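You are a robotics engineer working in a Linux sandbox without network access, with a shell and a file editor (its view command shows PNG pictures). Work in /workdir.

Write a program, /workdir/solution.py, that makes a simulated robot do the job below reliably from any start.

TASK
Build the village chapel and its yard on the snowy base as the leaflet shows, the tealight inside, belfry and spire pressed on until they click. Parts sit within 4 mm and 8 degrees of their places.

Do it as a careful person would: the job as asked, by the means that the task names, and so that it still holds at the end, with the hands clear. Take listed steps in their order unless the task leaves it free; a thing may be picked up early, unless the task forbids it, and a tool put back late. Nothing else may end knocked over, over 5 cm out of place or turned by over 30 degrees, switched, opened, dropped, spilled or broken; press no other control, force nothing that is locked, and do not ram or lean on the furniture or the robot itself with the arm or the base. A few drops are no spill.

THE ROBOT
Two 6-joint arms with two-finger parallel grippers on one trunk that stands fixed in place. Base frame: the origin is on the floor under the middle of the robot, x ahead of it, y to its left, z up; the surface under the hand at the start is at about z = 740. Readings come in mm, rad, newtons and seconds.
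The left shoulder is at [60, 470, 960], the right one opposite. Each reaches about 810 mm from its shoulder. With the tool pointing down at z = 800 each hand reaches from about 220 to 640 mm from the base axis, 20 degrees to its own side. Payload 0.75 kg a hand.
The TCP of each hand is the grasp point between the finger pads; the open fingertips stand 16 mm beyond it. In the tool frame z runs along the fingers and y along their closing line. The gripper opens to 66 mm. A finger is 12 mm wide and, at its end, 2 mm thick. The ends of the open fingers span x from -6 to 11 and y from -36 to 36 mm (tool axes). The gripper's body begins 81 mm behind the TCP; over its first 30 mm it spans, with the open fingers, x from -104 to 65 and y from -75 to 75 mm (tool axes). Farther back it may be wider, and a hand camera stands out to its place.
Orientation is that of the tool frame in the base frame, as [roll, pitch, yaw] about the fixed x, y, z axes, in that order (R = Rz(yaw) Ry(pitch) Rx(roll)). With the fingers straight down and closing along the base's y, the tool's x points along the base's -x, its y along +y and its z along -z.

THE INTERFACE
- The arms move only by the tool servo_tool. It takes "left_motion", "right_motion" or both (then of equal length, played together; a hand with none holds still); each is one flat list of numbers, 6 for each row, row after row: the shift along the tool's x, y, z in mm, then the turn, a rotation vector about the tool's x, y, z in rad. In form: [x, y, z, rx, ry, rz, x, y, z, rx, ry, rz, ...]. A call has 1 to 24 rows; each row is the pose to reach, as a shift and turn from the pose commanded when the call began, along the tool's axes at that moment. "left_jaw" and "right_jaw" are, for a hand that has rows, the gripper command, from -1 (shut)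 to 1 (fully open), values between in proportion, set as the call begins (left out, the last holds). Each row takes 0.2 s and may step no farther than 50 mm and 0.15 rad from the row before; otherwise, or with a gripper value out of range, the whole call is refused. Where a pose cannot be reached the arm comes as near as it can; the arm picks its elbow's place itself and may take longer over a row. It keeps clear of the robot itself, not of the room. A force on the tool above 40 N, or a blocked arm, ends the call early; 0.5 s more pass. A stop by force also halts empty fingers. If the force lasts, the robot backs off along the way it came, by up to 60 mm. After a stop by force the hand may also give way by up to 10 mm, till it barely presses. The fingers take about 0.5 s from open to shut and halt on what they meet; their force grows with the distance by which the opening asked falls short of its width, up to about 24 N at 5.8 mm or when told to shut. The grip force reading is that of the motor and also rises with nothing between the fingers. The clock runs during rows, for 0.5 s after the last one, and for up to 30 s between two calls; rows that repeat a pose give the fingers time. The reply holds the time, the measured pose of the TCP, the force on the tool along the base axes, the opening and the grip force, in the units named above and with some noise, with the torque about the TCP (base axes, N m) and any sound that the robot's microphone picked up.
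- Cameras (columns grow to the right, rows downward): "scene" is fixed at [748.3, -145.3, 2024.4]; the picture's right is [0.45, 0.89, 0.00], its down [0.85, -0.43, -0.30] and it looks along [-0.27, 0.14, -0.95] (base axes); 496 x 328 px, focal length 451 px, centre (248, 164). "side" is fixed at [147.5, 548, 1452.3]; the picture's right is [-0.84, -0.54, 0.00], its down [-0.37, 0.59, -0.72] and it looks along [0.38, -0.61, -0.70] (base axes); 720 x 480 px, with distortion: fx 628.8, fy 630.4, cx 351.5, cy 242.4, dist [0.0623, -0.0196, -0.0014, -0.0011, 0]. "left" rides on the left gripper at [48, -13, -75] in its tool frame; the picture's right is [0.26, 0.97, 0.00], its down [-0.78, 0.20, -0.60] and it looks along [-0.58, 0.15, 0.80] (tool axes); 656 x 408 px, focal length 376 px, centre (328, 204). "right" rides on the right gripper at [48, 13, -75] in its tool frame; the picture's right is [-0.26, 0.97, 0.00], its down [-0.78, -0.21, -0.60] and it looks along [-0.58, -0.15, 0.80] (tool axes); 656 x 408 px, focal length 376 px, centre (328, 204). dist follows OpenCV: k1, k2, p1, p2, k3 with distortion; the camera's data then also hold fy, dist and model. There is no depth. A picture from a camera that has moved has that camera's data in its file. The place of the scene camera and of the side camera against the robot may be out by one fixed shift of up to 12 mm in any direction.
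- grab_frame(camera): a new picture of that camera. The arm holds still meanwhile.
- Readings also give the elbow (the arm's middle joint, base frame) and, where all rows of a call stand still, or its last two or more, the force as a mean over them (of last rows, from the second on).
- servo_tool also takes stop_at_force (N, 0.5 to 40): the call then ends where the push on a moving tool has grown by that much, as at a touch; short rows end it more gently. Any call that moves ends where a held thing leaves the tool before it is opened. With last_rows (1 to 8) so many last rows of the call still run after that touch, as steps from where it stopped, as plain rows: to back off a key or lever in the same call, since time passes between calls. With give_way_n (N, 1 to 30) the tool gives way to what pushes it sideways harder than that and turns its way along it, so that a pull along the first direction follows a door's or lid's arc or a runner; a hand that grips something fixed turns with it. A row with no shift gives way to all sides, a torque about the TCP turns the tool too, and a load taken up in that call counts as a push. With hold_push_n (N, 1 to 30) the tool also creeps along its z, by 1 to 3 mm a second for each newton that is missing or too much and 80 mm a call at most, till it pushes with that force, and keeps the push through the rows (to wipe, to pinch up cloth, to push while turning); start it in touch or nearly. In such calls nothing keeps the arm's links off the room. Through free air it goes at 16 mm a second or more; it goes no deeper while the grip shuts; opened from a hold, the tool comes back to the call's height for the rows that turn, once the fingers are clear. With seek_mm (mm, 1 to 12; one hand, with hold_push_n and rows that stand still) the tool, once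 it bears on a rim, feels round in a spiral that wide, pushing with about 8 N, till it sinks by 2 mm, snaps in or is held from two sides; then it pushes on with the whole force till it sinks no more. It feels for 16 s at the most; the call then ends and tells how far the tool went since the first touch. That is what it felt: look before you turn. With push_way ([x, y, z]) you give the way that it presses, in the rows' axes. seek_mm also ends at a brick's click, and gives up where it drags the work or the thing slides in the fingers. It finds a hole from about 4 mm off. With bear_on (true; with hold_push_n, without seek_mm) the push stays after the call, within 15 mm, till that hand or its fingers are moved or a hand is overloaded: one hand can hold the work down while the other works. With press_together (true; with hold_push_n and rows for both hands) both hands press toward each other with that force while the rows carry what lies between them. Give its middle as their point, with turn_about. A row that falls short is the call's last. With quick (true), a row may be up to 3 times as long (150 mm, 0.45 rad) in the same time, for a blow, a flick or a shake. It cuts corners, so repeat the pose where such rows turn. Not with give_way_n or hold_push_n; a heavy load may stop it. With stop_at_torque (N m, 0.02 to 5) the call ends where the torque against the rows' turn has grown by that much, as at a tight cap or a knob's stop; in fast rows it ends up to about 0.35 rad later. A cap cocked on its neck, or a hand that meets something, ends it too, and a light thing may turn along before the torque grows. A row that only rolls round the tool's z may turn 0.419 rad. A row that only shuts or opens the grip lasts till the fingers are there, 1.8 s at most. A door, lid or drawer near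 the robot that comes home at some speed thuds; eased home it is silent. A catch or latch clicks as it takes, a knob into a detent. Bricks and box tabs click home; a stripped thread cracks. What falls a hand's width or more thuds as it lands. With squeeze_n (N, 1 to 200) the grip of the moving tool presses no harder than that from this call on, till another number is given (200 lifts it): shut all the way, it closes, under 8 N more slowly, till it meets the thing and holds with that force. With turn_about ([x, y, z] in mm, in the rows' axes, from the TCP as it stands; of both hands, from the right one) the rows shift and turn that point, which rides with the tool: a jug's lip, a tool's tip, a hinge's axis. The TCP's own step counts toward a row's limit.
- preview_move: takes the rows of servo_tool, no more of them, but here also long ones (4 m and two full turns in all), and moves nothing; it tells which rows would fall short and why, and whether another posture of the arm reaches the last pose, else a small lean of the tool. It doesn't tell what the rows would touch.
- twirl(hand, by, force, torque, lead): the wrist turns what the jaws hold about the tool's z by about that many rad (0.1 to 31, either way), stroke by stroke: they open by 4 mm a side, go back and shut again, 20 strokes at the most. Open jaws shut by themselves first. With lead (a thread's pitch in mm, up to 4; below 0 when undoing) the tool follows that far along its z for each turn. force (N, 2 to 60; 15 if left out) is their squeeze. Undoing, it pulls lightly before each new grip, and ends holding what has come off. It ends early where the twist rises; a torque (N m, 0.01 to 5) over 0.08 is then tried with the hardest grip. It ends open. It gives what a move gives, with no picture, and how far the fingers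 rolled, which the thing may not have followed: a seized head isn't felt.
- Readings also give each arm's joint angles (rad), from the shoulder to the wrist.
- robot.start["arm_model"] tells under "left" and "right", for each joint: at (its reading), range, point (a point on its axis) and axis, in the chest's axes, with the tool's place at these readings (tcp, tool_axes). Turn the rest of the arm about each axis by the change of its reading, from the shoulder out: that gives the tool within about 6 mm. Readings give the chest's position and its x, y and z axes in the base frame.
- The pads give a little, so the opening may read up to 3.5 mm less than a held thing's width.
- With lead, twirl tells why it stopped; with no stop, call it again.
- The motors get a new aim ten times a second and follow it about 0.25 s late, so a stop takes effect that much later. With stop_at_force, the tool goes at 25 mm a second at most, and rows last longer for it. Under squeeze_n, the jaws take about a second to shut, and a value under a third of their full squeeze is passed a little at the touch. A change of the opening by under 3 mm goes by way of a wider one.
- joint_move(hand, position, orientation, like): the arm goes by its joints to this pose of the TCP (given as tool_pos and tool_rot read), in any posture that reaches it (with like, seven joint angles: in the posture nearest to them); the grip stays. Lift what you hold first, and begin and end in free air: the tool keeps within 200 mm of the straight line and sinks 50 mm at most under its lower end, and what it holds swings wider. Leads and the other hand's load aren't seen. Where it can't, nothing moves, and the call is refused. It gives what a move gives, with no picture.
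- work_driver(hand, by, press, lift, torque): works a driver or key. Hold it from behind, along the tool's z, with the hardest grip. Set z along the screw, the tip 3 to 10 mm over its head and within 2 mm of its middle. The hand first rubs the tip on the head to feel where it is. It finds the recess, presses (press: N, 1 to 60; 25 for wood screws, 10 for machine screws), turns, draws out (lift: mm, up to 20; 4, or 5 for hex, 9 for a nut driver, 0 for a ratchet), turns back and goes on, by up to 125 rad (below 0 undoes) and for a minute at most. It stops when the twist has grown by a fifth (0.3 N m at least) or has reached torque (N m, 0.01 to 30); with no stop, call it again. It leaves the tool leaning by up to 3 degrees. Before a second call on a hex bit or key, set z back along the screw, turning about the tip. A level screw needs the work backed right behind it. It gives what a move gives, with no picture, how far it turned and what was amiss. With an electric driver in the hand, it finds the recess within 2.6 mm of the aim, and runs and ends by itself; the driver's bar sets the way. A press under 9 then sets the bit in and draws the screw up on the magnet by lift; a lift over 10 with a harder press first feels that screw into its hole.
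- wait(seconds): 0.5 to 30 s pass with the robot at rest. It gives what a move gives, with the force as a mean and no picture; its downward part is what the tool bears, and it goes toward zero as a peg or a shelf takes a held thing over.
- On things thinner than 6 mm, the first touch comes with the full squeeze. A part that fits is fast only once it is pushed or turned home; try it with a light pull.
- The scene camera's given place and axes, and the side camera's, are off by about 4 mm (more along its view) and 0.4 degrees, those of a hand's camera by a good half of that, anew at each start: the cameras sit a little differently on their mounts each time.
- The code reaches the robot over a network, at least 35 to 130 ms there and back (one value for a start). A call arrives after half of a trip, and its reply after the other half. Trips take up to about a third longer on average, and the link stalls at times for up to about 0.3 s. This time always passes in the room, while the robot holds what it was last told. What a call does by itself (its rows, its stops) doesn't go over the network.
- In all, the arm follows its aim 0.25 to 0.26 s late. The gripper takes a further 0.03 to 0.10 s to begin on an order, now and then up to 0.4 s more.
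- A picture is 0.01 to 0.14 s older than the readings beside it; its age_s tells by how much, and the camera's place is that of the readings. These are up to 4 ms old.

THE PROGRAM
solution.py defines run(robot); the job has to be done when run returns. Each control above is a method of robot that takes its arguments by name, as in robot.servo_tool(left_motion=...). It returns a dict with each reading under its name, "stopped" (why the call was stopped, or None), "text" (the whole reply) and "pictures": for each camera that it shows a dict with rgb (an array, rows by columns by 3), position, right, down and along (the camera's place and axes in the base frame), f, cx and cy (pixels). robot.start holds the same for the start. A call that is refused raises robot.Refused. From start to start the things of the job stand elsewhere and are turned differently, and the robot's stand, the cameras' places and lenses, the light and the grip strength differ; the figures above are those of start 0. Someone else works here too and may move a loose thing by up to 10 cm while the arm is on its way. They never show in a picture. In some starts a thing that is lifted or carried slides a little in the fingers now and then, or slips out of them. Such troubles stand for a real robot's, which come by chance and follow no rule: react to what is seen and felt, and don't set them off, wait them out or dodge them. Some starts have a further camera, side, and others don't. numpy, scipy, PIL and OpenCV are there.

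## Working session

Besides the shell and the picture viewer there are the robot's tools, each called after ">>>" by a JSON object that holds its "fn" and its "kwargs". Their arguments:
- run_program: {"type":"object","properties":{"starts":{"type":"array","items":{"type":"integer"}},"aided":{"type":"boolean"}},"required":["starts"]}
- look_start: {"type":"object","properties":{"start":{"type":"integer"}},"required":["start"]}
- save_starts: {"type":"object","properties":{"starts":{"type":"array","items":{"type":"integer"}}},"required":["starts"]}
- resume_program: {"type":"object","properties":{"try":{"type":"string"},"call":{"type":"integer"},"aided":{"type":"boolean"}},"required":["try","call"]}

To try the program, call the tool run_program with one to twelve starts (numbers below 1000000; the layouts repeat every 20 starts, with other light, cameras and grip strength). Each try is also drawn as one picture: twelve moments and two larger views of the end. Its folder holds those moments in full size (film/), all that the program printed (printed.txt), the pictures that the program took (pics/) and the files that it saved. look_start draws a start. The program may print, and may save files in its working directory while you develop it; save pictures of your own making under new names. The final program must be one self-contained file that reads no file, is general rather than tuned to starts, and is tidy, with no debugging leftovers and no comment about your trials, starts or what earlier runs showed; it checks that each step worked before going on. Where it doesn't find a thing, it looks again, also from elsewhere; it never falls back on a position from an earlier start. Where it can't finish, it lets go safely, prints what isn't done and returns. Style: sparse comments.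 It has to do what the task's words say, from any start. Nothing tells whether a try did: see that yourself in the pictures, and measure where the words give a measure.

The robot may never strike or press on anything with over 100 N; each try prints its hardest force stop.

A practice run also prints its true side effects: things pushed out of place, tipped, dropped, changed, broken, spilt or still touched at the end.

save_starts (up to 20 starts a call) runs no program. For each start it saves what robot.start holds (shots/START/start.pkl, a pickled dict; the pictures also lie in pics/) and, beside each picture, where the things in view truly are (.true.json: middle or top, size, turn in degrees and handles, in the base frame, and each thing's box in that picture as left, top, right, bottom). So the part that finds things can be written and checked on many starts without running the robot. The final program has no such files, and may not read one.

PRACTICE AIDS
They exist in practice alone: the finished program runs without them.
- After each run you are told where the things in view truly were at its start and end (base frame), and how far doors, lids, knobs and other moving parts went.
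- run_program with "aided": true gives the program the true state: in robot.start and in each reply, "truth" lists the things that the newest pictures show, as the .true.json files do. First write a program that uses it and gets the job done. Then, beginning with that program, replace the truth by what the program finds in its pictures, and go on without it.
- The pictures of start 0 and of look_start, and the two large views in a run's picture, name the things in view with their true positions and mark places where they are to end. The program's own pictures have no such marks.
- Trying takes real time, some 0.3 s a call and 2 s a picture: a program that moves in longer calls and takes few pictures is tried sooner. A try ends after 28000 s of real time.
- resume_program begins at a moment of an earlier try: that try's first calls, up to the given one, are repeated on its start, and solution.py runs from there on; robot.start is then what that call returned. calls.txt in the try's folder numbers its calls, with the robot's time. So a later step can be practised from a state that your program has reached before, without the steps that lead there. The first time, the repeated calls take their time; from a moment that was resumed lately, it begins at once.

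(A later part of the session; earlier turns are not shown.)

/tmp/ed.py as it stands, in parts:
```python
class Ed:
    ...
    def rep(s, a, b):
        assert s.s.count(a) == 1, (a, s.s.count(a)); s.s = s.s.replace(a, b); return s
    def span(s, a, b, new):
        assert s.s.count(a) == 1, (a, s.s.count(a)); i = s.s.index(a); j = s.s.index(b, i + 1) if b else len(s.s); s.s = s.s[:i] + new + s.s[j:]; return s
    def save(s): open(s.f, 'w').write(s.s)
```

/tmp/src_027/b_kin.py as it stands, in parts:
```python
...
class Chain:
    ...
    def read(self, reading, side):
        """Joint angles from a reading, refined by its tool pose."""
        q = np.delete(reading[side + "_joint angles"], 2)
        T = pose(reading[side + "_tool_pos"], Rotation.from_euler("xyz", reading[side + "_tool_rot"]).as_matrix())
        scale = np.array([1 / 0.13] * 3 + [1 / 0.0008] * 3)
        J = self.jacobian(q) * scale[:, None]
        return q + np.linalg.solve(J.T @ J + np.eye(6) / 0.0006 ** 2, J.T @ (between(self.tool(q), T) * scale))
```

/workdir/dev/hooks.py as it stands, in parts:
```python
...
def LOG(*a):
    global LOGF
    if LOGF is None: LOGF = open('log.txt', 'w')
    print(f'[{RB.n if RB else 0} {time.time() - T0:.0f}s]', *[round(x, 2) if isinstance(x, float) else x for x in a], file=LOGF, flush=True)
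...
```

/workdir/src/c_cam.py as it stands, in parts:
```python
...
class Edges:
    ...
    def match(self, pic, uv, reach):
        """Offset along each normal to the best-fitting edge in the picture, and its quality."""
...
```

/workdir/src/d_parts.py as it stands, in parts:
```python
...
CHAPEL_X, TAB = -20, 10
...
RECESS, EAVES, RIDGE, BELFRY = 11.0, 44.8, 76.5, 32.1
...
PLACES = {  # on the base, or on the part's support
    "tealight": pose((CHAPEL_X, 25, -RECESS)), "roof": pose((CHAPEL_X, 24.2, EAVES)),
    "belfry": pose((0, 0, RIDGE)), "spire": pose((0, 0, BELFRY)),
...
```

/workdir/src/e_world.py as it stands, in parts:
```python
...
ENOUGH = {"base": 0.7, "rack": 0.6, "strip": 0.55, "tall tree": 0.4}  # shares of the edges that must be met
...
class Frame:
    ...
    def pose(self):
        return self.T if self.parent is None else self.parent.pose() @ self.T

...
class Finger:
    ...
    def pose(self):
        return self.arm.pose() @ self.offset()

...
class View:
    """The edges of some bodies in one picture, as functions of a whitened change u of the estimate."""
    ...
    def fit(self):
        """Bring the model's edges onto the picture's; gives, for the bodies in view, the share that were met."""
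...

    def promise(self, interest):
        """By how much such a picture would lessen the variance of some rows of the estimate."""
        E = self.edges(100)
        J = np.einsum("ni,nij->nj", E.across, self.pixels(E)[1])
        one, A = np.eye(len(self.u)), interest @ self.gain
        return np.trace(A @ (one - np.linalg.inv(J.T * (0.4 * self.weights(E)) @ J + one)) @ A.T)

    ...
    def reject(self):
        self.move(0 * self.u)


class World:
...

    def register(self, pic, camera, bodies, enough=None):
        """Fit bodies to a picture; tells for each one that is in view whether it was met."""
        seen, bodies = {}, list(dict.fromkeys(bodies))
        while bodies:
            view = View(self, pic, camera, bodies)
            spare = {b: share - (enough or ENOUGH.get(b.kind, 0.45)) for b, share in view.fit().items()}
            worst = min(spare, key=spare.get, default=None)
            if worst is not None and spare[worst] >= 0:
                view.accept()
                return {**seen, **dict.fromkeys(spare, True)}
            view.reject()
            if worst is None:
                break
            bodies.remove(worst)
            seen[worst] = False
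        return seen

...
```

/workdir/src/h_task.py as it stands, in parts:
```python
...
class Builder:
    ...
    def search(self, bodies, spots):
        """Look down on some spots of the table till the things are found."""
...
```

```bash
cd /workdir && cat dev/hooks.py dev/x0.py dev/mk.sh dev/sum.py dev/ed.py dev/t1.py dev/env.py
```

```text
# ======== dev hooks
import pickle, time, os
np.set_printoptions(suppress=True, precision=2, linewidth=200)
class Counted:
    def __init__(s, robot, n=0): s._r, s.n, s.Refused, s.start = robot, n, robot.Refused, robot.start
    def __getattr__(s, k):
        def f(**kw):
            s.n += 1; r = getattr(s._r, k)(**kw)
            if r.get('stopped'): LOG('  STOPPED', r['stopped'])
            if r.get('truth'): s.truth = r['truth']
            return r
        return f
RB = None; T0 = time.time(); LOGF = None
def LOG(*a):
    global LOGF
    if LOGF is None: LOGF = open('log.txt', 'w')
    print(f'[{RB.n if RB else 0} {time.time() - T0:.0f}s]', *[round(x, 2) if isinstance(x, float) else x for x in a], file=LOGF, flush=True)
def dump(b):
    w = b.world
    idx = {id(f): i for i, f in enumerate(w.frames)}
    fr = [({k: v for k, v in f.__dict__.items() if k in ('error', 'q', 'command', 'friction', 'friction_doubt', 'gap', 'force')} if isinstance(f, Arm) else
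           dict(T=f.T, parent=None if f.parent is None else idx[id(f.parent)], name=f.name)) for f in w.frames]
    import copy
    return copy.deepcopy(dict(P=w.P, frames=fr, n=RB.n if RB else 0, extra={k: v for k, v in b.__dict__.items() if isinstance(v, (list, dict, set, float, int, str)) and k != 'arms'}))
def restore(b, d):
    w = b.world; w.P = d['P'].copy()
    for f, x in zip(w.frames, d['frames']):
        if isinstance(f, Arm): f.__dict__.update(x); f.now = None; f.caution = 0
        else: f.T, f.parent = x['T'], None if x['parent'] is None else w.frames[x['parent']]
    b.__dict__.update(d['extra'])
def save(b, name): pickle.dump(dump(b), open(f'st_{name}.pkl', 'wb')); LOG('saved', name)
BUILD = None
_init = Builder.__init__
def init(s, robot):
    global BUILD
    _init(s, robot); BUILD = s
Builder.__init__ = init
_pinit = Picture.__init__
def pinit(s, data): _pinit(s, data); s.n = RB.n if RB else 0; s.data = data
Picture.__init__ = pinit
_fit = View.fit
def fit(v):
    if RB is not None:
        os.makedirs('v', exist_ok=True)
        names = [getattr(x, 'name', 'finger') for x in v.bodies]
        k = len([f for f in os.listdir('v') if f.startswith(f'{v.pic.n:04d}') and f.endswith('pkl')])
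        tag = f'v/{v.pic.n:04d}_{k}'
        d = dict(v.pic.data); d['rgb'] = cv2.imencode('.png', d['rgb'])[1] if k == 0 else None
        pickle.dump(dict(state=dump(BUILD), pic=d, cam=v.world.frames.index(v.frames[0]), bodies=names), open(tag + '.pkl', 'wb'))
    before = [inv(v.poses[0]) @ T for T in v.poses[1:]]
    share = _fit(v)
    if RB is not None:
        side = getattr(v.frames[0].parent, 'side', 'scene')
        if not share: LOG('  view', f'{v.pic.n}_{k}', side, names, None)
        else:
            per = [f'{n}:{v.met[(v.E.owner == i) & ~v.E.crease].sum()}/{((v.E.owner == i) & ~v.E.crease).sum()}' for i, n in enumerate(names)]
            LOG('  view', f'{v.pic.n}_{k}', side, ' '.join(per), f'|u| {norm(v.u):.1f} moved', between(before[0], inv(v.poses[0]) @ v.poses[1]) * [1, 1, 1, 57.3, 57.3, 57.3])
            im = (255 * (v.pic.rgb / 255) ** 0.8).astype(np.uint8)[:, :, ::-1].copy()
            for u, m in zip(v.pixels(v.E)[0], v.met): cv2.circle(im, tuple(np.round(u * 8).astype(int)), 5, (0, 255, 0) if m else (255, 0, 255), -1, cv2.LINE_AA, 3)
            cv2.imwrite(tag + '.jpg', im, [cv2.IMWRITE_JPEG_QUALITY, 92])
    return share
View.fit = fit
_follow = Arm.follow
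def follow(s, path, *a, **k):
    ok = _follow(s, path, *a, **k)
    LOG('  move', s.side, ok, 'at', s.pose()[:3, 3].round(1), 'miss', s.pose()[:3, 3] - s.pose(path[-1])[:3, 3], 'dq', ((s.q - path[-1]) * 1000).round(0), 'F', s.force, 'gap', s.gap)
    return ok
Arm.follow = follow
_run = run
def run(robot):
    global RB
    RB = Counted(robot)
    try: (dev if 'dev' in globals() else _run)(RB)
    finally:
        if BUILD: save(BUILD, 'end')
def resumed(robot, path):
    d = pickle.load(open('/workdir/runs/' + path, 'rb')); robot.n = d['n']
    st = pickle.load(open('/workdir/shots/0/start.pkl', 'rb'))
    import glob
    first = {}
    for f in sorted(glob.glob('/workdir/runs/' + path.split('/')[0] + '/first.pkl')): st = pickle.load(open(f, 'rb'))
    now = robot.start; robot.start = st
    pickle.dump(st, open('first.pkl', 'wb'))
    b = Builder(robot); restore(b, d); return b
def fresh(robot):
    pickle.dump(robot.start, open('first.pkl', 'wb')); return Builder(robot)
def foot(b, part, angle=0):
    return between(b.target(part, angle), part.pose()) * [1, 1, 1, 57.3, 57.3, 57.3]
def doubt(b, part):
    J = part.against(b.base); return np.sqrt(np.diag(J @ b.world.P @ J.T))
SENT = []
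_send = Arm.send
def send(s, commands, *a, **k):
    q0, c0, t0 = s.q, s.command, getattr(s, 'reply', {}).get('time', 0)
    ok = _send(s, commands, *a, **k); r = s.reply
    SENT.append(dict(n=RB.n, side=s.side, q0=q0, c0=c0, cs=np.array(commands), q=s.q, t=r['time'], F=np.r_[r[s.side + '_wrist_force'], r[s.side + '_torque']], Fm=r.get(s.side + '_mean force'), ok=ok))
    more = [l for l in r['text'].splitlines() if not l.startswith(('left_', 'right_', 'chest', 'time')) and 'joints allow' not in l]
    odd = {k: v for k, v in r.items() if not k.startswith(('left', 'right', 'chest', 'time', 'text', 'pictures', 'stopped', 'truth'))}
    if more or odd: LOG('  text', more, odd)
    return ok
Arm.send = send
_save = save
def save(b, name): _save(b, name); pickle.dump(SENT, open('sent.pkl', 'wb'))
def resumed_any(robot, pattern):
    """pick the saved state whose arms stand as they do now"""
    import glob
    qs = [Chain(s).read(robot.start, s) for s in SIDES]; best = (9, None)
    for f in glob.glob('/workdir/runs/' + pattern):
        d = pickle.load(open(f, 'rb')); A = [x['q'] for x in d['frames'] if 'q' in x]
        best = min(best, (norm(A[0] - qs[0]) + norm(A[1] - qs[1]), f))
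    print('resumed', best)
    return resumed(robot, best[1][len('/workdir/runs/'):])
_carry, _draw, _survey = Builder.carry, Builder.draw_base, Builder.survey
def carry(s, part):
    try: _carry(s, part)
    except Stuck as e: LOG('STUCK', e); raise
    save(s, part.name.replace(' ', '_'))
def draw_base(s): _draw(s); save(s, 'drawn')
def survey(s): pickle.dump(s.robot.start, open('first.pkl', 'wb')); _survey(s); save(s, 'found')
Builder.carry, Builder.draw_base, Builder.survey = carry, draw_base, survey
#!/bin/bash
# mk.sh [experiment file]
cd /workdir; cat src/*.py dev/hooks.py $1 > solution.py; python -c "import ast;ast.parse(open('solution.py').read())"
import sys,re,glob
for d in sorted(sum((glob.glob(f'runs/{a}*') for a in sys.argv[1:]),[]), key=lambda d:(d[:8],int(d.split('start')[1]))):
    out=[];pecks=0;flags=''
    for l in open(d+'/log.txt'):
        m=re.match(r'\[(\d+) (\d+)s\] (.*)',l)
        if not m: continue
        n,t,x=m.groups()
        if x.startswith('peck'): pecks+=1
        elif x.startswith('PLACED'):
            name=x[7:x.index('[')].strip(); seen=x[x.index('['):x.index(']')]
            seen=''.join({'True':'+','False':'-','None':'.'}[s.strip()] for s in seen[1:].split(','))
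            out.append(f"{name.replace(' ','')[:4]}{name[-1] if name[-1].isdigit() else ''}:{pecks}{'' if seen=='++' else seen}"); pecks=0
        elif x.startswith(('LOST','BACK','STUCK','NOTE')): out.append(f'<{n} {x[:70]}>')
        elif 'STOPPED' in x: out.append(f'<{n} {x.strip()[:60]}>')
        elif 'heard' in x and 'snap' not in x: out.append(f'<{n} {x.strip()[:40]}>')
        elif x.startswith('spot') and int(n)>30: out.append(f'<{n} {x[:22]}>')
    print(d[5:],f'{t}s',' '.join(out))
class Ed:
    def __init__(s, f): s.f = f; s.s = open(f).read()
    def rep(s, a, b):
        assert s.s.count(a) == 1, (a, s.s.count(a)); s.s = s.s.replace(a, b); return s
    def span(s, a, b, new):
        assert s.s.count(a) == 1, (a, s.s.count(a)); i = s.s.index(a); j = s.s.index(b, i + 1) if b else len(s.s); s.s = s.s[:i] + new + s.s[j:]; return s
    def save(s): open(s.f, 'w').write(s.s)
exec(open('dev/env.py').read())
def scores(b, pic, cam, bodies, guesses):
    body, out = bodies[0], []; kept = body.T
    for T in [kept] + guesses:
        body.T = T
        v = View(b.world, pic, cam, bodies); sh = v.fit()
        m = v.met[v.E.owner == 0] if sh else np.zeros(0)
        out.append((m.sum(), len(m), between(kept, body.T))); v.reject()
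    body.T = kept
    return out
def test(run, n):
    b, pic, cam, bodies = qview(run, n); bodies = list(dict.fromkeys(bodies)); p = bodies[0]
    if isinstance(p.parent, Arm):
        p.loosen(spread(.5, .1, .5, .5, 2, .3), inv(p.T) @ pose(PAD))
        G = [pose(PAD) @ turn(EY, a) @ pose(-PAD) @ p.T for a in (-11, -5, 5, 11)]
    else:
        w = p.hulls[0].box[p.hulls[0].box[:, 2] < 1, 0].max()
        G = [p.T @ pose((s * w, 0, 0)) @ turn(EY, s * a) @ pose((-s * w, 0, 0)) for s in (1, -1) for a in (6, 12)] + [raised(p.T, 5), raised(p.T, 10)]
    o = scores(b, pic, cam, bodies, G); sc = [m / (k + 5) for m, k, _ in o]
    far = [i for i in range(1, len(o)) if norm(o[i][2][:3] - o[0][2][:3]) > 1.5 or norm(o[i][2][3:] - o[0][2][3:]) > 2.5 * DEG]
    j = max(far, key=lambda i: sc[i], default=0)
    return p.kind, sc[0], sc[j] if j else 0, o[0][1], o[j][1], o[j][2] * [1, 1, 1, 57, 57, 57]
if __name__ == '__main__':
  for n in (545, 550, 554, 555): print(n, *test('028_start56', n))
  for kd in ('fence', 'wall', 'door gable', 'tealight', 'snowman', 'tree', 'lantern'):
    for par in (['held'], ['own'], ['base']):
        L = pick([kd], '028', parents=par, most=14 if kd != 'fence' else 40); R = [(test(*x), x) for x in L]; R = [r for r in R if r[0][3] > 20]
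        if not R: continue
        gain = np.array([r[0][2] - r[0][1] for r in R])
        print(kd, par, len(R), 'calm', np.percentile([r[0][1] for r in R], [0, 10, 50]), 'gain', np.sort(gain)[-4:], [(r[1][0][9:], r[1][1]) for r, g in zip(R, gain) if g > 0.04])
import pickle, json, time, sys, glob
for f in sorted(glob.glob('src/*.py')): exec(compile(open(f).read(), f, 'exec'))
exec(open('dev/plot.py').read()); exec(open('dev/show.py').read())
np.set_printoptions(suppress=True, precision=2, linewidth=200)
def truth(s): return json.load(open(f'shots/{s % 20}/pics/000_scene.true.json'))['things']
def tpose(t, z): return pose((*t['centre'][:2], z)) @ turn(EZ, t['yaw'])
def start(s): return pickle.load(open(f'shots/{s}/start.pkl', 'rb'))
class Fake:
    def __init__(s, st): s.start = st
    Refused = Exception
def LOG(*a): print(*a)
def restore(b, d):
    w = b.world; w.P = d['P'].copy()
    for f, x in zip(w.frames, d['frames']):
        if isinstance(f, Arm): f.__dict__.update(x); f.now = None; f.caution = 0
        else: f.T, f.parent = x['T'], None if x['parent'] is None else w.frames[x['parent']]
    b.__dict__.update(d['extra'])
def state(run, name):
    b = Builder(Fake(pickle.load(open(f'runs/{run}/first.pkl', 'rb')))); restore(b, pickle.load(open(f'runs/{run}/st_{name}.pkl', 'rb'))); return b
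def view(run, n, k=0):
    """builder before the fit, picture, camera, bodies"""
    d = pickle.load(open(f'runs/{run}/v/{n:04d}_{k}.pkl', 'rb'))
    b = Builder(Fake(pickle.load(open(f'runs/{run}/first.pkl', 'rb')))); restore(b, d['state'])
    p = d['pic']; p['rgb'] = cv2.imdecode(pickle.load(open(f'runs/{run}/v/{n:04d}_0.pkl', 'rb'))['pic']['rgb'], 1)
    cam = b.world.frames[d['cam']]
    return b, Picture(p), cam, (cam.parent.fingers if d['bodies'][0] == 'finger' else [b.world[x] for x in d['bodies']])
def rectify(pic, Tcam, Tpart, y, xr, zr, s=10):
    xs, zs = np.arange(xr[0], xr[1], 1 / s), np.arange(zr[1], zr[0], -1 / s)
    X = np.stack([*np.meshgrid(xs, [y], zs, indexing='ij')], -1)[:, 0].transpose(1, 0, 2)
    uv = pic.project(apply(inv(Tcam) @ Tpart, X)).astype(np.float32)
    im = cv2.remap(pic.rgb, uv[..., 0], uv[..., 1], cv2.INTER_CUBIC)
    im = (255 * (np.clip(im, 0, 255) / 255) ** 0.85).astype(np.uint8)[:, :, ::-1].copy()
    for x in range(int(np.ceil(xr[0] / 4)) * 4, int(xr[1]), 4):
        U = int((x - xr[0]) * s); cv2.line(im, (U, 0), (U, 8), (0, 255, 255)); 
        if x % 8 == 0: cv2.putText(im, str(x), (U - 10, 20), 0, 0.4, (0, 255, 255))
    for z in range(int(np.ceil(zr[0] / 4)) * 4, int(zr[1]), 4):
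        V = int((zr[1] - z) * s); cv2.line(im, (0, V), (8, V), (0, 255, 255)); cv2.putText(im, str(z), (10, V + 4), 0, 0.4, (0, 255, 255))
    return im
def draw(im, poly, xr, zr, s=10, c=(255, 0, 255)):
    P = np.array([((x - xr[0]) * s, (zr[1] - z) * s) for x, z in poly]); cv2.polylines(im, [np.round(P * 8).astype(np.int32)], True, c, 1, cv2.LINE_AA, 3)
def laid(s, j2=0):
    b = Builder(Fake(start(s))); w = b.world; tr = truth(s); Z = np.zeros(6)
    w['base'].put(None, tpose(tr[0], 760), Z); w['roof'].put(None, tpose(tr[6], 740), Z); w['tealight'].put(None, tpose(tr[1], 740), Z)
    w['rack'].put(None, tpose(dict(centre=(np.array(tr[7]['centre']) + tr[3]['centre']) / 2, yaw=tr[7]['yaw']), 756.4), Z)
    w['strip'].put(None, tpose(tr[13], 756.4), Z)
    pic = Picture(start(s)['pictures']['scene'])
    w['leaflet'].put(None, w.scan(pic, b.scene, w['leaflet'], ((630, 780), (-150, 200)), np.arange(-110, -69, 4), 1.5)[1], Z)
    w['belfry'].put(None, pose((440, -190, 740)), Z); w['spire'].put(None, pose((440, -265, 740)), Z)
    for a in b.arms: a.caution = 0; a.error[1] = j2; a.q = home(a); a.now = None
    return b
import re, os
_B = {}
def qview(run, n, k=0):
    if 'b' not in _B: _B['b'] = Builder(Fake(start(0)))
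    b = _B['b']; d = pickle.load(open(f'runs/{run}/v/{n:04d}_{k}.pkl', 'rb')); restore(b, d['state'])
    p = d['pic']; p['rgb'] = cv2.imdecode(pickle.load(open(f'runs/{run}/v/{n:04d}_0.pkl', 'rb'))['pic']['rgb'], 1)
    cam = b.world.frames[d['cam']]
    return b, Picture(p), cam, (cam.parent.fingers if d['bodies'][0] == 'finger' else [b.world[x] for x in d['bodies']])
def index(pattern):
    """(run, n, k, side, {name: (met, all)}) of all logged views"""
    out = []
    for d in sorted(glob.glob(f'runs/{pattern}*')):
        cnt = {}
        for l in open(d + '/log.txt'):
            m = re.match(r'\[(\d+) \d+s\]   view (\w+) (.*)', l)
            if m:
                n = int(m[1]); k = cnt[n] = cnt.get(n, -1) + 1
                out.append((d[5:], n, k, m[2], {a.strip(): (int(x), int(y)) for a, x, y in re.findall(r'([a-z][a-z 0-9]*):(\d+)/(\d+)', m[3])}))
    return out
def files(pattern):
    """(run, n, side, names, held, {name: (distance, parent)}) of first fits"""
    cache = f'view/idx_{pattern}.pkl'
    if os.path.exists(cache): return pickle.load(open(cache, 'rb'))
    out = []; b = _B.setdefault('b', Builder(Fake(start(0))))
    for f in sorted(glob.glob(f'runs/{pattern}*/v/*_0.pkl')):
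        d = pickle.load(open(f, 'rb')); restore(b, d['state']); cam = b.world.frames[d['cam']]
        if d['bodies'][0] == 'finger' or cam.parent is None: continue
        par = lambda x: 'own' if x.parent is cam.parent else 'held' if isinstance(x.parent, Arm) else getattr(x.parent, 'name', 'table')
        out.append((f.split('/')[1], int(f[-10:-6]), {x: (norm(b.world[x].pose()[:3, 3] - cam.pose()[:3, 3]), par(b.world[x])) for x in d['bodies']}))
    pickle.dump(out, open(cache, 'wb')); return out
def pick(kinds, pattern='022', first=True, parents=None, most=40, seed=0):
    L = [(r, n) for r, n, c in files(pattern) if any(kind(x) in kinds and (not parents or c[x][1] in parents) for x in list(c)[:1 if first else 9])]
    rs = np.random.RandomState(seed); return [L[i] for i in sorted(rs.permutation(len(L))[:most])]
def fitted(run, n, loosen=0.7):
    b, pic, cam, bodies = qview(run, n); bodies = list(dict.fromkeys(bodies))
    for x in bodies: x.loosen(spread(1, 1, 1, 0.5, 0.5, 0.5) * loosen * (1 if isinstance(x.parent, Arm) else np.array([1, 1, .3, .3, .3, 1])))
    v = View(b.world, pic, cam, bodies); return b, v, v.fit()
def zoom(v, body, size=260, dots=True):
    T = inv(v.poses[0]) @ v.poses[1 + v.bodies.index(body)]
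    uv = v.pic.project(apply(T, np.vstack([h.box for h in body.hulls]))); lo = np.clip(uv.min(0) - 8, 0, v.pic.size - 30); hi = np.clip(uv.max(0) + 8, lo + 20, v.pic.size)
    s = size / (hi - lo).max(); M = np.array([[s, 0, -s * lo[0]], [0, s, -s * lo[1]]])
    im = cv2.warpAffine((255 * (v.pic.rgb / 255) ** 0.85).astype(np.uint8)[:, :, ::-1].copy(), M, (size, size), flags=cv2.INTER_CUBIC)
    if dots:
        for u, m, c in zip(v.pixels(v.E)[0], v.met, v.E.crease): cv2.circle(im, tuple(np.round((u - lo) * s * 8).astype(int)), 8 if not c else 4, (0, 255, 0) if m else (255, 0, 255), -1, cv2.LINE_AA, 3)
    return im
def sheet(views, kinds, cols=6, size=260, dots=True, out='view/m.png'):
    ims = []
    for run, n in views:
        b, v, sh = fitted(run, n)
        body = [x for x in v.bodies if x.kind in kinds][0]
        if body not in sh: continue
        im = zoom(v, body, size, dots); cv2.putText(im, f'{run[9:]}:{n} {sh[body]:.2f}', (3, 13), 0, .45, (0, 255, 255)); ims.append(im)
    cv2.imwrite(out, tile(ims, cols))
def refine(kd, make, views, rounds=2):
    """make(p) -> solids, with p(value[, sd]) marking the parameters"""
    init = []; make(lambda v, sd=1.0: (init.append((v, sd)), v)[1]); x0, sd = np.array(init).T; x = x0.copy()
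    def build(x): it = iter(x); return make(lambda v, sd=1.0: next(it))
    for r in range(rounds):
        solids = build(x); moved = [build(x + 1e-4 * e) for e in np.eye(len(x))]
        H, g, shares = np.diag(sd ** -2.), (x0 - x) / sd ** 2, []
        for run, n in views:
            for f in _B.setdefault('b', Builder(Fake(start(0)))).world.bodies.values():
                if f.kind == kd: f.solids = solids
            b, v, sh = fitted(run, n)
            mine = [i for i, f in enumerate(v.bodies) if f.kind == kd and sh.get(f, 0) > 0.35]
            if not mine: continue
            shares += [sh[v.bodies[i]] for i in mine]
            E = v.edges(400); d, q = E.match(v.pic, E.uv, 2.2); uv, G = v.pixels(E); Ju = np.einsum('ni,nij->nj', E.across, G)
            w = q * (q > 0.1) * v.weights(E) / (1 + (d / 1.0) ** 2) ** 2 / 0.5 ** 2 * 0.3
            def pts(sol):
                X = []
                for i, f in enumerate(v.bodies):
                    for s in (sol if f.kind == kd else f.solids):
                        X.append(apply(inv(v.poses[0]) @ v.poses[i + 1] @ s.frame, s.edges(apply(inv(v.poses[i + 1] @ s.frame), v.poses[0][:3, 3]))[0]))
                return np.vstack(X)
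            X0 = pts(solids); Jp = np.zeros((len(d), len(x)))
            for j, m in enumerate(moved):
                X1 = pts(m)
                if X1.shape == X0.shape: Jp[:, j] = ((v.pic.project(X1[E.index]) - v.pic.project(X0[E.index])) * E.across).sum(1) / 1e-4
            A = np.linalg.inv(Ju.T * w @ Ju + np.eye(len(v.u))); B = Jp.T * w @ Ju
            H += Jp.T * w @ Jp - B @ A @ B.T; g += Jp.T * w @ d - B @ A @ (Ju.T * w @ d - v.u)
        x = x + np.linalg.solve(H, g)
        print(kd, len(shares), 'share', np.percentile(shares, [10, 50, 90]))
    print('  ' + '  '.join(f'{a:g}>{b_:.2f}({s:.2f})' for a, b_, s in zip(x0, x, np.sqrt(np.diag(np.linalg.inv(H))))))
    return x
```

```bash
cd /workdir && grep -n "PLAN spire" -A60 runs/028_start29/log.txt | cut -c1-230 | head -90; cat runs/028_start29/printed.txt | tail -5; ls runs/028_start29 | head -40
```

```text
439:[376 512s] PLAN spire right 1.67 belfry [ 0.   0.  32.1] [-0.  0. 10.] 31.4 30
440-[377 514s]   move right True at [ 374.2 -247.8  835.2] miss [ 1.78  0.23 -2.22] dq [-2.  6. -5. -3. -5.  0.] F [-0.9  0.3  0.9] gap 66.0
441-[378 515s]   view 378_0 right spire:50/55 |u| 0.3 moved [ 0.4   0.62 -0.02  0.01 -0.02  0.  ]
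442:[378 516s] PLAN spire right 1.67 belfry [ 0.   0.  32.1] [ 0.  0. 10.] 31.4 30
443-[379 517s]   move right True at [ 402.3 -281.8  793.7] miss [0.3  0.81 0.95] dq [-1. -4.  2.  4. -4. -5.] F [1.2 0.1 1.8] gap 47.6
444-[380 518s]   view 380_0 right ['spire'] None
445-[381 518s]   move right True at [ 402.7 -282.6  769.8] miss [0.7  0.05 0.02] dq [-1.  1. -3. -0.  1.  8.] F [-4.5 -2.2  1.3] gap 47.6
446-[382 519s]   move right True at [ 402.  -282.8  765.5] miss [ 0.02 -0.18 -1.24] dq [-0.  2.  1. -0. -3. -1.] F [-0.3 -0.4  1.1] gap 47.6
447-[383 520s]   move right True at [ 403.  -282.3  758. ] miss [1.   0.3  0.22] dq [-0.  0. -3. -0. -0. -1.] F [-4.3 -3.   1.6] gap 47.6
448-[384 520s]   view 384_0 right ['spire'] None
449-[386 522s]   move right True at [ 402.4 -282.1  771.6] miss [-0.68  0.14 -0.45] dq [ 2. -0.  2. -1. -1.  2.] F [ 4.5  2.6 -3.1] gap 29.8
450-[387 523s]   move right True at [ 402.2 -282.   793.2] miss [-0.15  0.09 -0.35] dq [ 0.  2. -1.  0.  1.  1.] F [ 1.  -0.3 -3.2] gap 29.8
451-[389 529s]   move right True at [492.8  -1.4 967.3] miss [-2.13 -0.94  0.23] dq [  1. -13.  23.   1.  -7.   1.] F [1.8 1.  1.8] gap 29.8
452-[390 530s]   view 390_0 right spire:0/0 belfry:0/0 base:220/220 |u| 0.8 moved [-0.   -0.01  0.01 -0.   -0.01  0.  ]
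453-[391 531s]   move right True at [494.4  -1.2 950.4] miss [-0.39 -0.6  -1.72] dq [-0.  2.  1. -1.  3. -1.] F [8.4 8.3 0.4] gap 29.8
454-[392 535s]   move left True at [518.7  48.3 999.7] miss [ 0.36  0.21 -7.85] dq [-0. 10.  3. -3. -1. -2.] F [-4.5  3.2 -0.2] gap 65.8
455-[393 536s]   view 393_0 left spire:61/62 belfry:62/73 base:220/220 |u| 0.8 moved [ 0.22 -0.31 -0.1  -0.14 -0.16  0.05]
456-[394 537s]   move right True at [495.3  -0.3 948.8] miss [ 0.36 -0.02  0.8 ] dq [-0.  1. -5. -1.  3.  2.] F [5.5 4.5 0.7] gap 29.8
457-[396 538s]   view 395_0 left spire:57/61 belfry:56/66 base:220/220 |u| 0.8 moved [ 0.02 -0.08 -0.09 -0.01  0.02 -0.01]
458-[396 538s]   view 396_0 right spire:0/0 belfry:0/0 base:215/215 |u| 0.9 moved [ 0.08  0.13 -0.02  0.04  0.01 -0.02]
459-[397 539s]   move right True at [495.1  -0.7 941.6] miss [ 0.2  -0.54 -3.04] dq [-0.  0.  9. -0. -7.  0.] F [6.4 5.5 0.7] gap 29.8
460-[397 539s] peck 0 [ 0.38  0.52  9.45 -0.02 -0.17 -0.18] [0. 0.]
461-[398 540s]   move right True at [495.1  -0.4 939.9] miss [ 0.19 -0.24  0.85] dq [-0. -1. -0. -1.  1. -4.] F [ 0.3  0.6 -1.5] gap 29.8
462-[399 540s]   view 399_0 left spire:49/55 belfry:39/52 base:220/220 |u| 0.7 moved [-0.09 -0.01  0.05 -0.08  0.07  0.02]
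463-[400 542s]   move right True at [495.1   0.2 932.7] miss [0.23 0.36 3.21] dq [-0. -2. -6.  1.  4.  2.] F [6.2 3.5 2.7] gap 29.8
464-[400 542s] seat [-0.49 -0.02  0.75 -0.07  0.21 -0.05] [6.2 3.5 2.7] 
465-[401 543s]   text ['heard: snap'] {'heard': 'snap'}
466-[401 543s]   move right True at [497.2   0.8 931.7] miss [2.26 0.96 4.69] dq [ -1.  -6.   1.   3. -12.   2.] F [ 4.4  2.2 11.5] gap 29.8
467-[401 543s] seat [-2.4   1.35 -0.19 -0.    0.91 -0.45] [ 4.4  2.2 11.5] snap
468-[404 546s]   move right True at [498.6   0.9 962.6] miss [0.42 0.18 0.9 ] dq [ 0. -4.  6. -0. -7. -3.] F [-7.2 -5.9 -2.3] gap 47.8
469-[405 547s]   view 405_0 left spire:63/66 belfry:7/28 base:220/220 |u| 2.8 moved [-2.36  2.42 -0.71 -0.19 -0.03 -0.05]
470-[405 547s]   view 405_1 left spire:62/66 base:220/220 |u| 2.8 moved [-2.34  2.43 -0.74 -0.16 -0.02 -0.05]
471-[406 547s]   view 406_0 right spire:0/0 belfry:0/0 base:218/220 |u| 0.5 moved [ 0.15 -0.07 -0.01 -0.   -0.02  0.03]
472-[406 547s] PLACED spire [True, None] [-2.14  2.43 -0.66 -0.11  0.01  0.  ]
473-[407 549s]   move left True at [ 385.5  430.5 1157.2] miss [-3.47  0.02  4.09] dq [ -2. -16.   3.   5.   0.  -0.] F [ 4.3 -1.2  2.1] gap 65.8
474-[408 552s]   move right True at [487.3 -56.4 993.1] miss [-0.42 -0.81 -0.04] dq [-0. -8. 14. -3. -5. -8.] F [-0.7 -0.5  0.7] gap 65.8
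475-[409 553s]   view 409_0 right spire:63/74 belfry:5/55 base:143/143 |u| 0.7 moved [-0.5   0.66  0.75  0.55 -0.87  0.12]
476-[409 553s]   view 409_1 right spire:63/74 base:143/143 |u| 0.7 moved [-0.54  0.66  0.75  0.56 -0.85  0.12]
477-[409 553s] NOTE confirm spire True [-2.66  2.7   0.1   0.43 -0.82  0.  ]
478-[410 555s]   move right True at [ 387.7 -439.4 1159.3] miss [-1.14  1.4   6.36] dq [  5.  -8. -11.  -0.   3.   5.] F [3.9 0.8 3.4] gap 65.8
479-[411 558s]   move left True at [451.1  49.7 988.8] miss [-0.45 -0.35 -5.92] dq [ 2. 13. -6. -6.  9.  8.] F [-3.5  4.2 -1.2] gap 65.8
480-[412 558s]   view 412_0 left spire:64/77 belfry:7/57 base:72/73 |u| 0.5 moved [ 0.1  -0.01  0.02  0.44  0.81 -0.04]
481-[412 558s]   view 412_1 left spire:65/77 base:72/73 |u| 0.5 moved [ 0.1  -0.    0.03  0.5   0.79 -0.04]
482-[412 558s] NOTE confirm spire True [-2.75  2.89 -0.01  0.9  -0.02  0.01]
483-[413 560s]   move left True at [ 387.7  431.3 1158.3] miss [-1.26  0.85  5.18] dq [-1. -9. -7. -2.  2. -6.] F [ 3.2 -1.4  0.7] gap 65.8
484-[414 563s]   move right True at [437.2  30.  987. ] miss [-1.23 -1.65 -6.54] dq [-0.  6.  4.  7.  8. -4.] F [-3.5 -6.  -0.7] gap 65.8
485-[415 563s]   view 415_0 right spire:72/76 belfry:5/58 base:109/109 |u| 0.4 moved [ 0.17 -0.05 -0.12 -0.49  0.12  0.  ]
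486-[415 564s]   view 415_1 right spire:70/75 base:109/109 |u| 0.4 moved [ 0.17 -0.07 -0.11 -0.47  0.13 -0.  ]
487-[415 564s] NOTE confirm spire True [-2.91  2.89 -0.19  0.41  0.12  0.01]
488:[415 564s] PLAN spire right 1.08 belfry [ 0.   0.  32.1] [ 0.  0. 10.] 31.4 30
489-[416 567s]   move right True at [ 493.5  -35.2 1007.7] miss [ 0.83 -0.68 -4.63] dq [-1.  5.  2. -5. -2. -0.] F [1.4 0.1 1. ] gap 65.8
490-[417 567s]   view 417_0 right spire:59/63 belfry:7/49 |u| 0.3 moved [ 0.04 -0.24  0.06 -0.41 -0.13  0.  ]
491-[417 567s]   view 417_1 right spire:59/63 |u| 0.3 moved [ 0.05 -0.23  0.08 -0.4  -0.13  0.  ]
492:[417 568s] PLAN spire right 1.08 belfry [ 0.   0.  32.1] [ 0.  0. 10.] 31.4 30
493-[418 570s]   move right True at [496.7   7.2 972.5] miss [ 0.12 -0.16  3.21] dq [-2. -1. -8.  5.  7. -4.] F [-5.7 -7.2 -0.6] gap 47.8
494-[419 571s]   view 419_0 right spire:46/52 belfry:0/0 |u| 0.5 moved [-0.34 -0.17  0.29 -0.02  0.05  0.  ]
495-[420 572s]   move right True at [495.2   8.4 942.3] miss [-1.47  0.79 -4.19] dq [ 1.  1. 11.  4. -9.  4.] F [6.2 7.2 0.5] gap 47.8
496-[421 572s]   move right True at [496.8   8.9 943.1] miss [ 0.16  1.36 -0.39] dq [ 1.  0.  2. -0. -8.  1.] F [4.1 4.7 1.8] gap 47.8
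497-[422 573s]   move right True at [497.3   7.7 937.8] miss [0.62 0.13 3.3 ] dq [ 1. -2. -6. -5.  4.  5.] F [1.2 0.3 0.2] gap 47.8
498-[423 574s]   view 423_0 right spire:73/77 |u| 0.5 moved [-0.02 -0.21  0.03  0.01 -0.03 -0.01]
499-[424 574s]   move right True at [497.3   8.4 932.9] miss [ 0.74  0.79 -1.57] dq [ 1.  4. -2. -3. -4.  3.] F [ 0.7 -0.2  1.4] gap 47.8
500-[425 575s]   move right True at [496.8   7.9 932.9] miss [ 0.21  0.22 -1.58] dq [ 1.  5. -3. -3.  2.  4.] F [-0.6  0.3 -2. ] gap 47.8
501-[427 577s]   move right True at [497.3   9.  951. ] miss [0.33 0.55 1.42] dq [-0.  1. -7.  3.  3.  2.] F [-1.8 -2.3 -2.9] gap 30.8
502-[428 578s]   move right True at [497.5   9.4 969.9] miss [ 0.26  0.38 -3.2 ] dq [-0.  6. -3.  0.  0.  3.] F [-6.3 -7.6 -3.2] gap 30.8
503-[429 579s]   move right True at [494.9   7.2 965.6] miss [ 1.54  0.03 -5.05] dq [ -1.  14. -11.  -3.   5.   4.] F [7.7 9.3 0.1] gap 30.8
504-[430 580s]   view 430_0 right spire:64/75 belfry:4/52 base:0/0 |u| 2.2 moved [-0.43  0.19  2.6  -0.49 -0.35  0.1 ]
505-[430 580s]   view 430_1 right spire:64/75 base:0/0 |u| 2.2 moved [-0.44  0.19  2.6  -0.5  -0.36  0.1 ]
506-[431 581s]   move right True at [492.1   7.8 953.5] miss [-0.59  0.87  0.44] dq [ 0.  1. -4.  5.  2. -7.] F [ 6.   6.8 -0.7] gap 30.8
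507-[432 585s]   move left True at [ 480.   118.9 1018.5] miss [ 1.37  0.32 -9.18] dq [-0. 13.  5. -6. -5.  0.] F [-7.2  3.4 -0.7] gap 65.8
508-[433 586s]   view 433_0 left spire:47/52 belfry:23/102 base:182/220 |u| 1.0 moved [-0.45  0.33  0.1   0.4   0.59  0.  ]
509-[433 586s]   view 433_1 left spire:47/52 base:182/220 |u| 0.9 moved [-0.47  0.32  0.1   0.4   0.6  -0.01]
510-[434 587s]   move right True at [491.9   7.8 951.5] miss [-1.12  0.68  2.46] dq [ 1. -1. -7.  5.  8. -0.] F [-1.4 -1.5  0.3] gap 30.8
511-[436 588s]   view 435_0 left spire:46/52 belfry:24/96 base:183/220 |u| 1.6 moved [ 0.    0.2   0.14 -0.02 -0.01  0.03]
512-[436 588s]   view 435_1 left spire:45/51 base:183/220 |u| 1.5 moved [-0.01  0.19  0.15 -0.01 -0.01  0.01]
513-[436 588s]   view 436_0 right spire:70/76 belfry:17/56 base:0/0 |u| 1.3 moved [ 0.01 -0.02 -0.04  0.04 -0.03 -0.07]
514-[436 588s]   view 436_1 right spire:70/76 base:0/0 |u| 0.2 moved [ 0.03 -0.02 -0.03  0.02 -0.06 -0.01]
515-[437 589s]   move right True at [493.3   8.3 948.9] miss [0.3  1.22 3.47] dq [  1.   0. -11.   2.   4.  -4.] F [3.3 3.7 1. ] gap 30.8
516-[437 589s] peck 0 [-1.27 -0.46 15.98  0.03  0.29  0.17] [0. 0.]
517-[438 590s]   move right True at [493.1   7.4 941.2] miss [0.13 0.25 1.25] dq [ 0. -1. -0. -1. -1. -1.] F [3.9 5.2 0.6] gap 30.8
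518-[439 591s]   view 439_0 left spire:49/52 belfry:21/71 base:196/220 |u| 0.9 moved [-0.25  0.12  0.02 -0.04  0.02  0.01]
519-[439 591s]   view 439_1 left spire:49/52 base:198/220 |u| 0.8 moved [-0.24  0.12  0.02 -0.04  0.01  0.02]
520-[440 592s]   move right True at [494.5   7.8 932.9] miss [1.58 0.64 2.45] dq [-1. -3.  1. -3. -9. -2.] F [1.2 1.6 8.1] gap 30.8
521-[440 592s] seat [-1.63  0.97 -0.03  0.24  0.56  0.21] [1.2 1.6 8.1] 
522-[441 594s]   move right True at [495.2   8.  932.9] miss [2.26 0.9  4.94] dq [-1. -5. -2. -7. -9. -1.] F [-0.2 -0.1  9.4] gap 30.8
523-[441 594s] seat [-2.32  1.46 -0.01  0.45  0.83  0.2 ] [-0.2 -0.1  9.4] 
524-[442 595s]   move right True at [494.8   7.9 933. ] miss [1.94 0.76 8.05] dq [  0.  -6. -11.  -7.   3.   1.] F [-1.4 -1.3  4.4] gap 30.8
525-[442 595s] seat [-2.    1.28  0.09  0.42  0.77 -0.06] [-1.4 -1.3  4.4] 
526-[443 597s]   move right True at [496.4   8.2 932.8] miss [ 3.47  1.1  12.84] dq [ -0. -17.  -1. -14. -13.  -2.] F [ 1.9  3.3 14.2] gap 30.8
527-[443 597s] seat [-3.45  2.45 -0.06  0.88  1.63  0.34] [ 1.9  3.3 14.2] 
528-[444 599s]   move right True at [497.4   8.7 932.6] miss [ 4.51  1.59 18.66] dq [ -1. -23.  -6. -15. -11.  -5.] F [ 2.2  1.2 15.2] gap 30.8
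Stopped, because the spire doesn't go in. Not in place: spire, tree 1, tree 2, tall tree, lantern, snowman, fence 1, fence 2, fence 3, fence 4.
calls.txt
film
film.png
first.pkl
log.txt
pics
printed.txt
sent.pkl
solution.py
st_belfry.pkl
st_door_gable.pkl
st_drawn.pkl
st_end.pkl
st_found.pkl
st_roof.pkl
st_tealight.pkl
st_wall_1.pkl
st_wall_2.pkl
st_window_gable.pkl
v
```

```bash
cd /workdir && cat > dev/t10.py <<'EOF'
import glob,re,collections,numpy as np,sys
np.set_printoptions(precision=2,suppress=True,linewidth=200)
D=collections.defaultdict(list)
for d in sorted(sum((glob.glob(f'runs/{a}*') for a in sys.argv[1:]),[])):
    L=open(d+'/log.txt').read().splitlines()
    for i,l in enumerate(L):
        m=re.match(r'\[(\d+) \d+s\] PLACED (.*?) \[',l)
        if not m: continue
        n,name=int(m[1]),m[2]; sh=[]
        for k in (n-1,n):
            v=[x for x in L[max(0,i-6):i] if f'view {k}_0' in x]
            mm=v and re.search(re.escape(name)+r':(\d+)/(\d+)',v[0])
            sh.append(int(mm[1])/int(mm[2]) if mm and int(mm[2])>=12 else np.nan)
        D[name.rstrip(' 1234')].append(sh)
for k,v in D.items():
    v=np.array(v); print(k,len(v),'other',np.sort(v[:,0])[:6],np.isnan(v[:,0]).sum(),'own',np.sort(v[:,1])[:5],np.isnan(v[:,1]).sum(),'best',np.sort(np.nanmax(v,1))[:5])
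EOF
python dev/t10.py 027 028 2>&1 | grep -v Warn
```

```text
tealight 20 other [0.78 0.85 0.89 0.91 0.91 0.92] 0 own [0.75 0.79 0.79 0.84 0.85] 0 best [0.84 0.85 0.92 0.92 0.92]
door gable 20 other [0.77 0.78 0.79 0.8  0.8  0.8 ] 0 own [0.56 0.59 0.68 0.7  0.73] 0 best [0.78 0.79 0.79 0.8  0.8 ]
window gable 20 other [0.89 0.9  0.91 0.93 0.94 0.94] 0 own [0.76 0.76 0.76 0.77 0.78] 0 best [0.9  0.91 0.91 0.93 0.94]
wall 40 other [0.79 0.83 0.86 0.86 0.88 0.88] 0 own [0.21 0.22 0.25 0.35 0.38] 17 best [0.79 0.83 0.86 0.86 0.88]
roof 20 other [0.86 0.88 0.91 0.91 0.91 0.92] 0 own [0.61 0.72 0.73 0.73 0.74] 0 best [0.86 0.88 0.91 0.91 0.91]
belfry 20 other [0.77 0.81 0.81 0.85 0.86 0.86] 0 own [0.74 0.8  0.83 0.84 0.85] 0 best [0.86 0.86 0.87 0.87 0.88]
spire 20 other [0.86 0.91 0.91 0.92 0.92 0.93] 0 own [0.36 0.77 0.83  nan  nan] 17 best [0.86 0.91 0.91 0.92 0.92]
tree 38 other [0.65 0.69 0.74 0.75 0.78 0.78] 0 own [0.57 0.57 0.61 0.64 0.64] 0 best [0.74 0.77 0.78 0.78 0.79]
tall tree 18 other [0.29 0.56 0.66 0.68 0.71 0.71] 0 own [0.04 0.24 0.39 0.41 0.42] 0 best [0.29 0.65 0.66 0.68 0.71]
lantern 17 other [0.89 0.91 0.91 0.92 0.92 0.92] 0 own [0.68 0.74 0.76 0.76 0.78] 0 best [0.89 0.91 0.91 0.92 0.92]
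snowman 17 other [0.88 0.89 0.9  0.9  0.91 0.92] 0 own [0.82 0.88 0.9  0.9  0.9 ] 0 best [0.9  0.9  0.92 0.92 0.93]
fence 72 other [0.46 0.65 0.69 0.71 0.72 0.73] 0 own [0.16 0.33 0.43 0.55 0.55] 0 best [0.46 0.79 0.79 0.81 0.82]
```

```bash
cd /workdir && cp -r src /tmp/src_028 && python - <<'EOF'
exec(open('dev/ed.py').read())
Ed('src/d_parts.py').rep('pose((CHAPEL_X, 24.2, EAVES))','pose((CHAPEL_X, 24.7, EAVES))').save()
e=Ed('src/e_world.py')
e.rep('''    def promise(self, interest):''','''    def merit(self):
        """How well the first body fits, after a trial that leaves the estimate as it was."""
        met = self.met[self.E.owner == 0] if self.fit() else []
        self.reject()
        return np.sum(met) / (len(met) + 5)

    def promise(self, interest):''')
e.span('''    def register(self, pic''','''            worst = min(spare''','''    def reconsider(self, pic, camera, bodies, guesses):
        """Give the first body another of these poses if that fits a picture clearly better."""
        guesses, merits = [bodies[0].T] + guesses, []
        for guess in guesses:
            bodies[0].T = guess
            merits.append(View(self, pic, camera, bodies).merit() + 0.06 * (not merits))
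        LOG("merits", np.array(merits), "NOTE pivot" * bool(np.argmax(merits)))
        bodies[0].T = guesses[np.argmax(merits)]

    def register(self, pic, camera, bodies, stricter=0):
        """Fit bodies to a picture; tells for each one that is in view whether it was met."""
        seen, bodies = {}, list(dict.fromkeys(bodies))
        enough = {b: ENOUGH.get(b.kind, 0.45) + stricter * (b is bodies[0]) for b in bodies}
        while bodies:
            view = View(self, pic, camera, bodies)
            spare = {b: share - enough[b] for b, share in view.fit().items()}
''')
e.save()
EOF
grep -n "register(\|\.spot(" src/*.py
```

```text
src/e_world.py:244:    def register(self, pic, camera, bodies, stricter=0):
src/h_task.py:110:        return self.world.register(arm.picture(), arm.camera, bodies).get(bodies[0])
src/h_task.py:129:        if self.world.register(pic, camera, [body], enough).get(body):
src/h_task.py:141:                bodies = [b for b in bodies if not self.spot(pic, arm.camera, b, box, self.headings(b))]
src/h_task.py:160:            world.register(arm.sample, arm.camera, arm.fingers)
src/h_task.py:165:            self.spot(pic, self.scene, world[name], box, yaws, 0.4)
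src/h_task.py:325:            seen = [self.world.register(pic, camera, seat.bodies) for pic, camera in pics]
```

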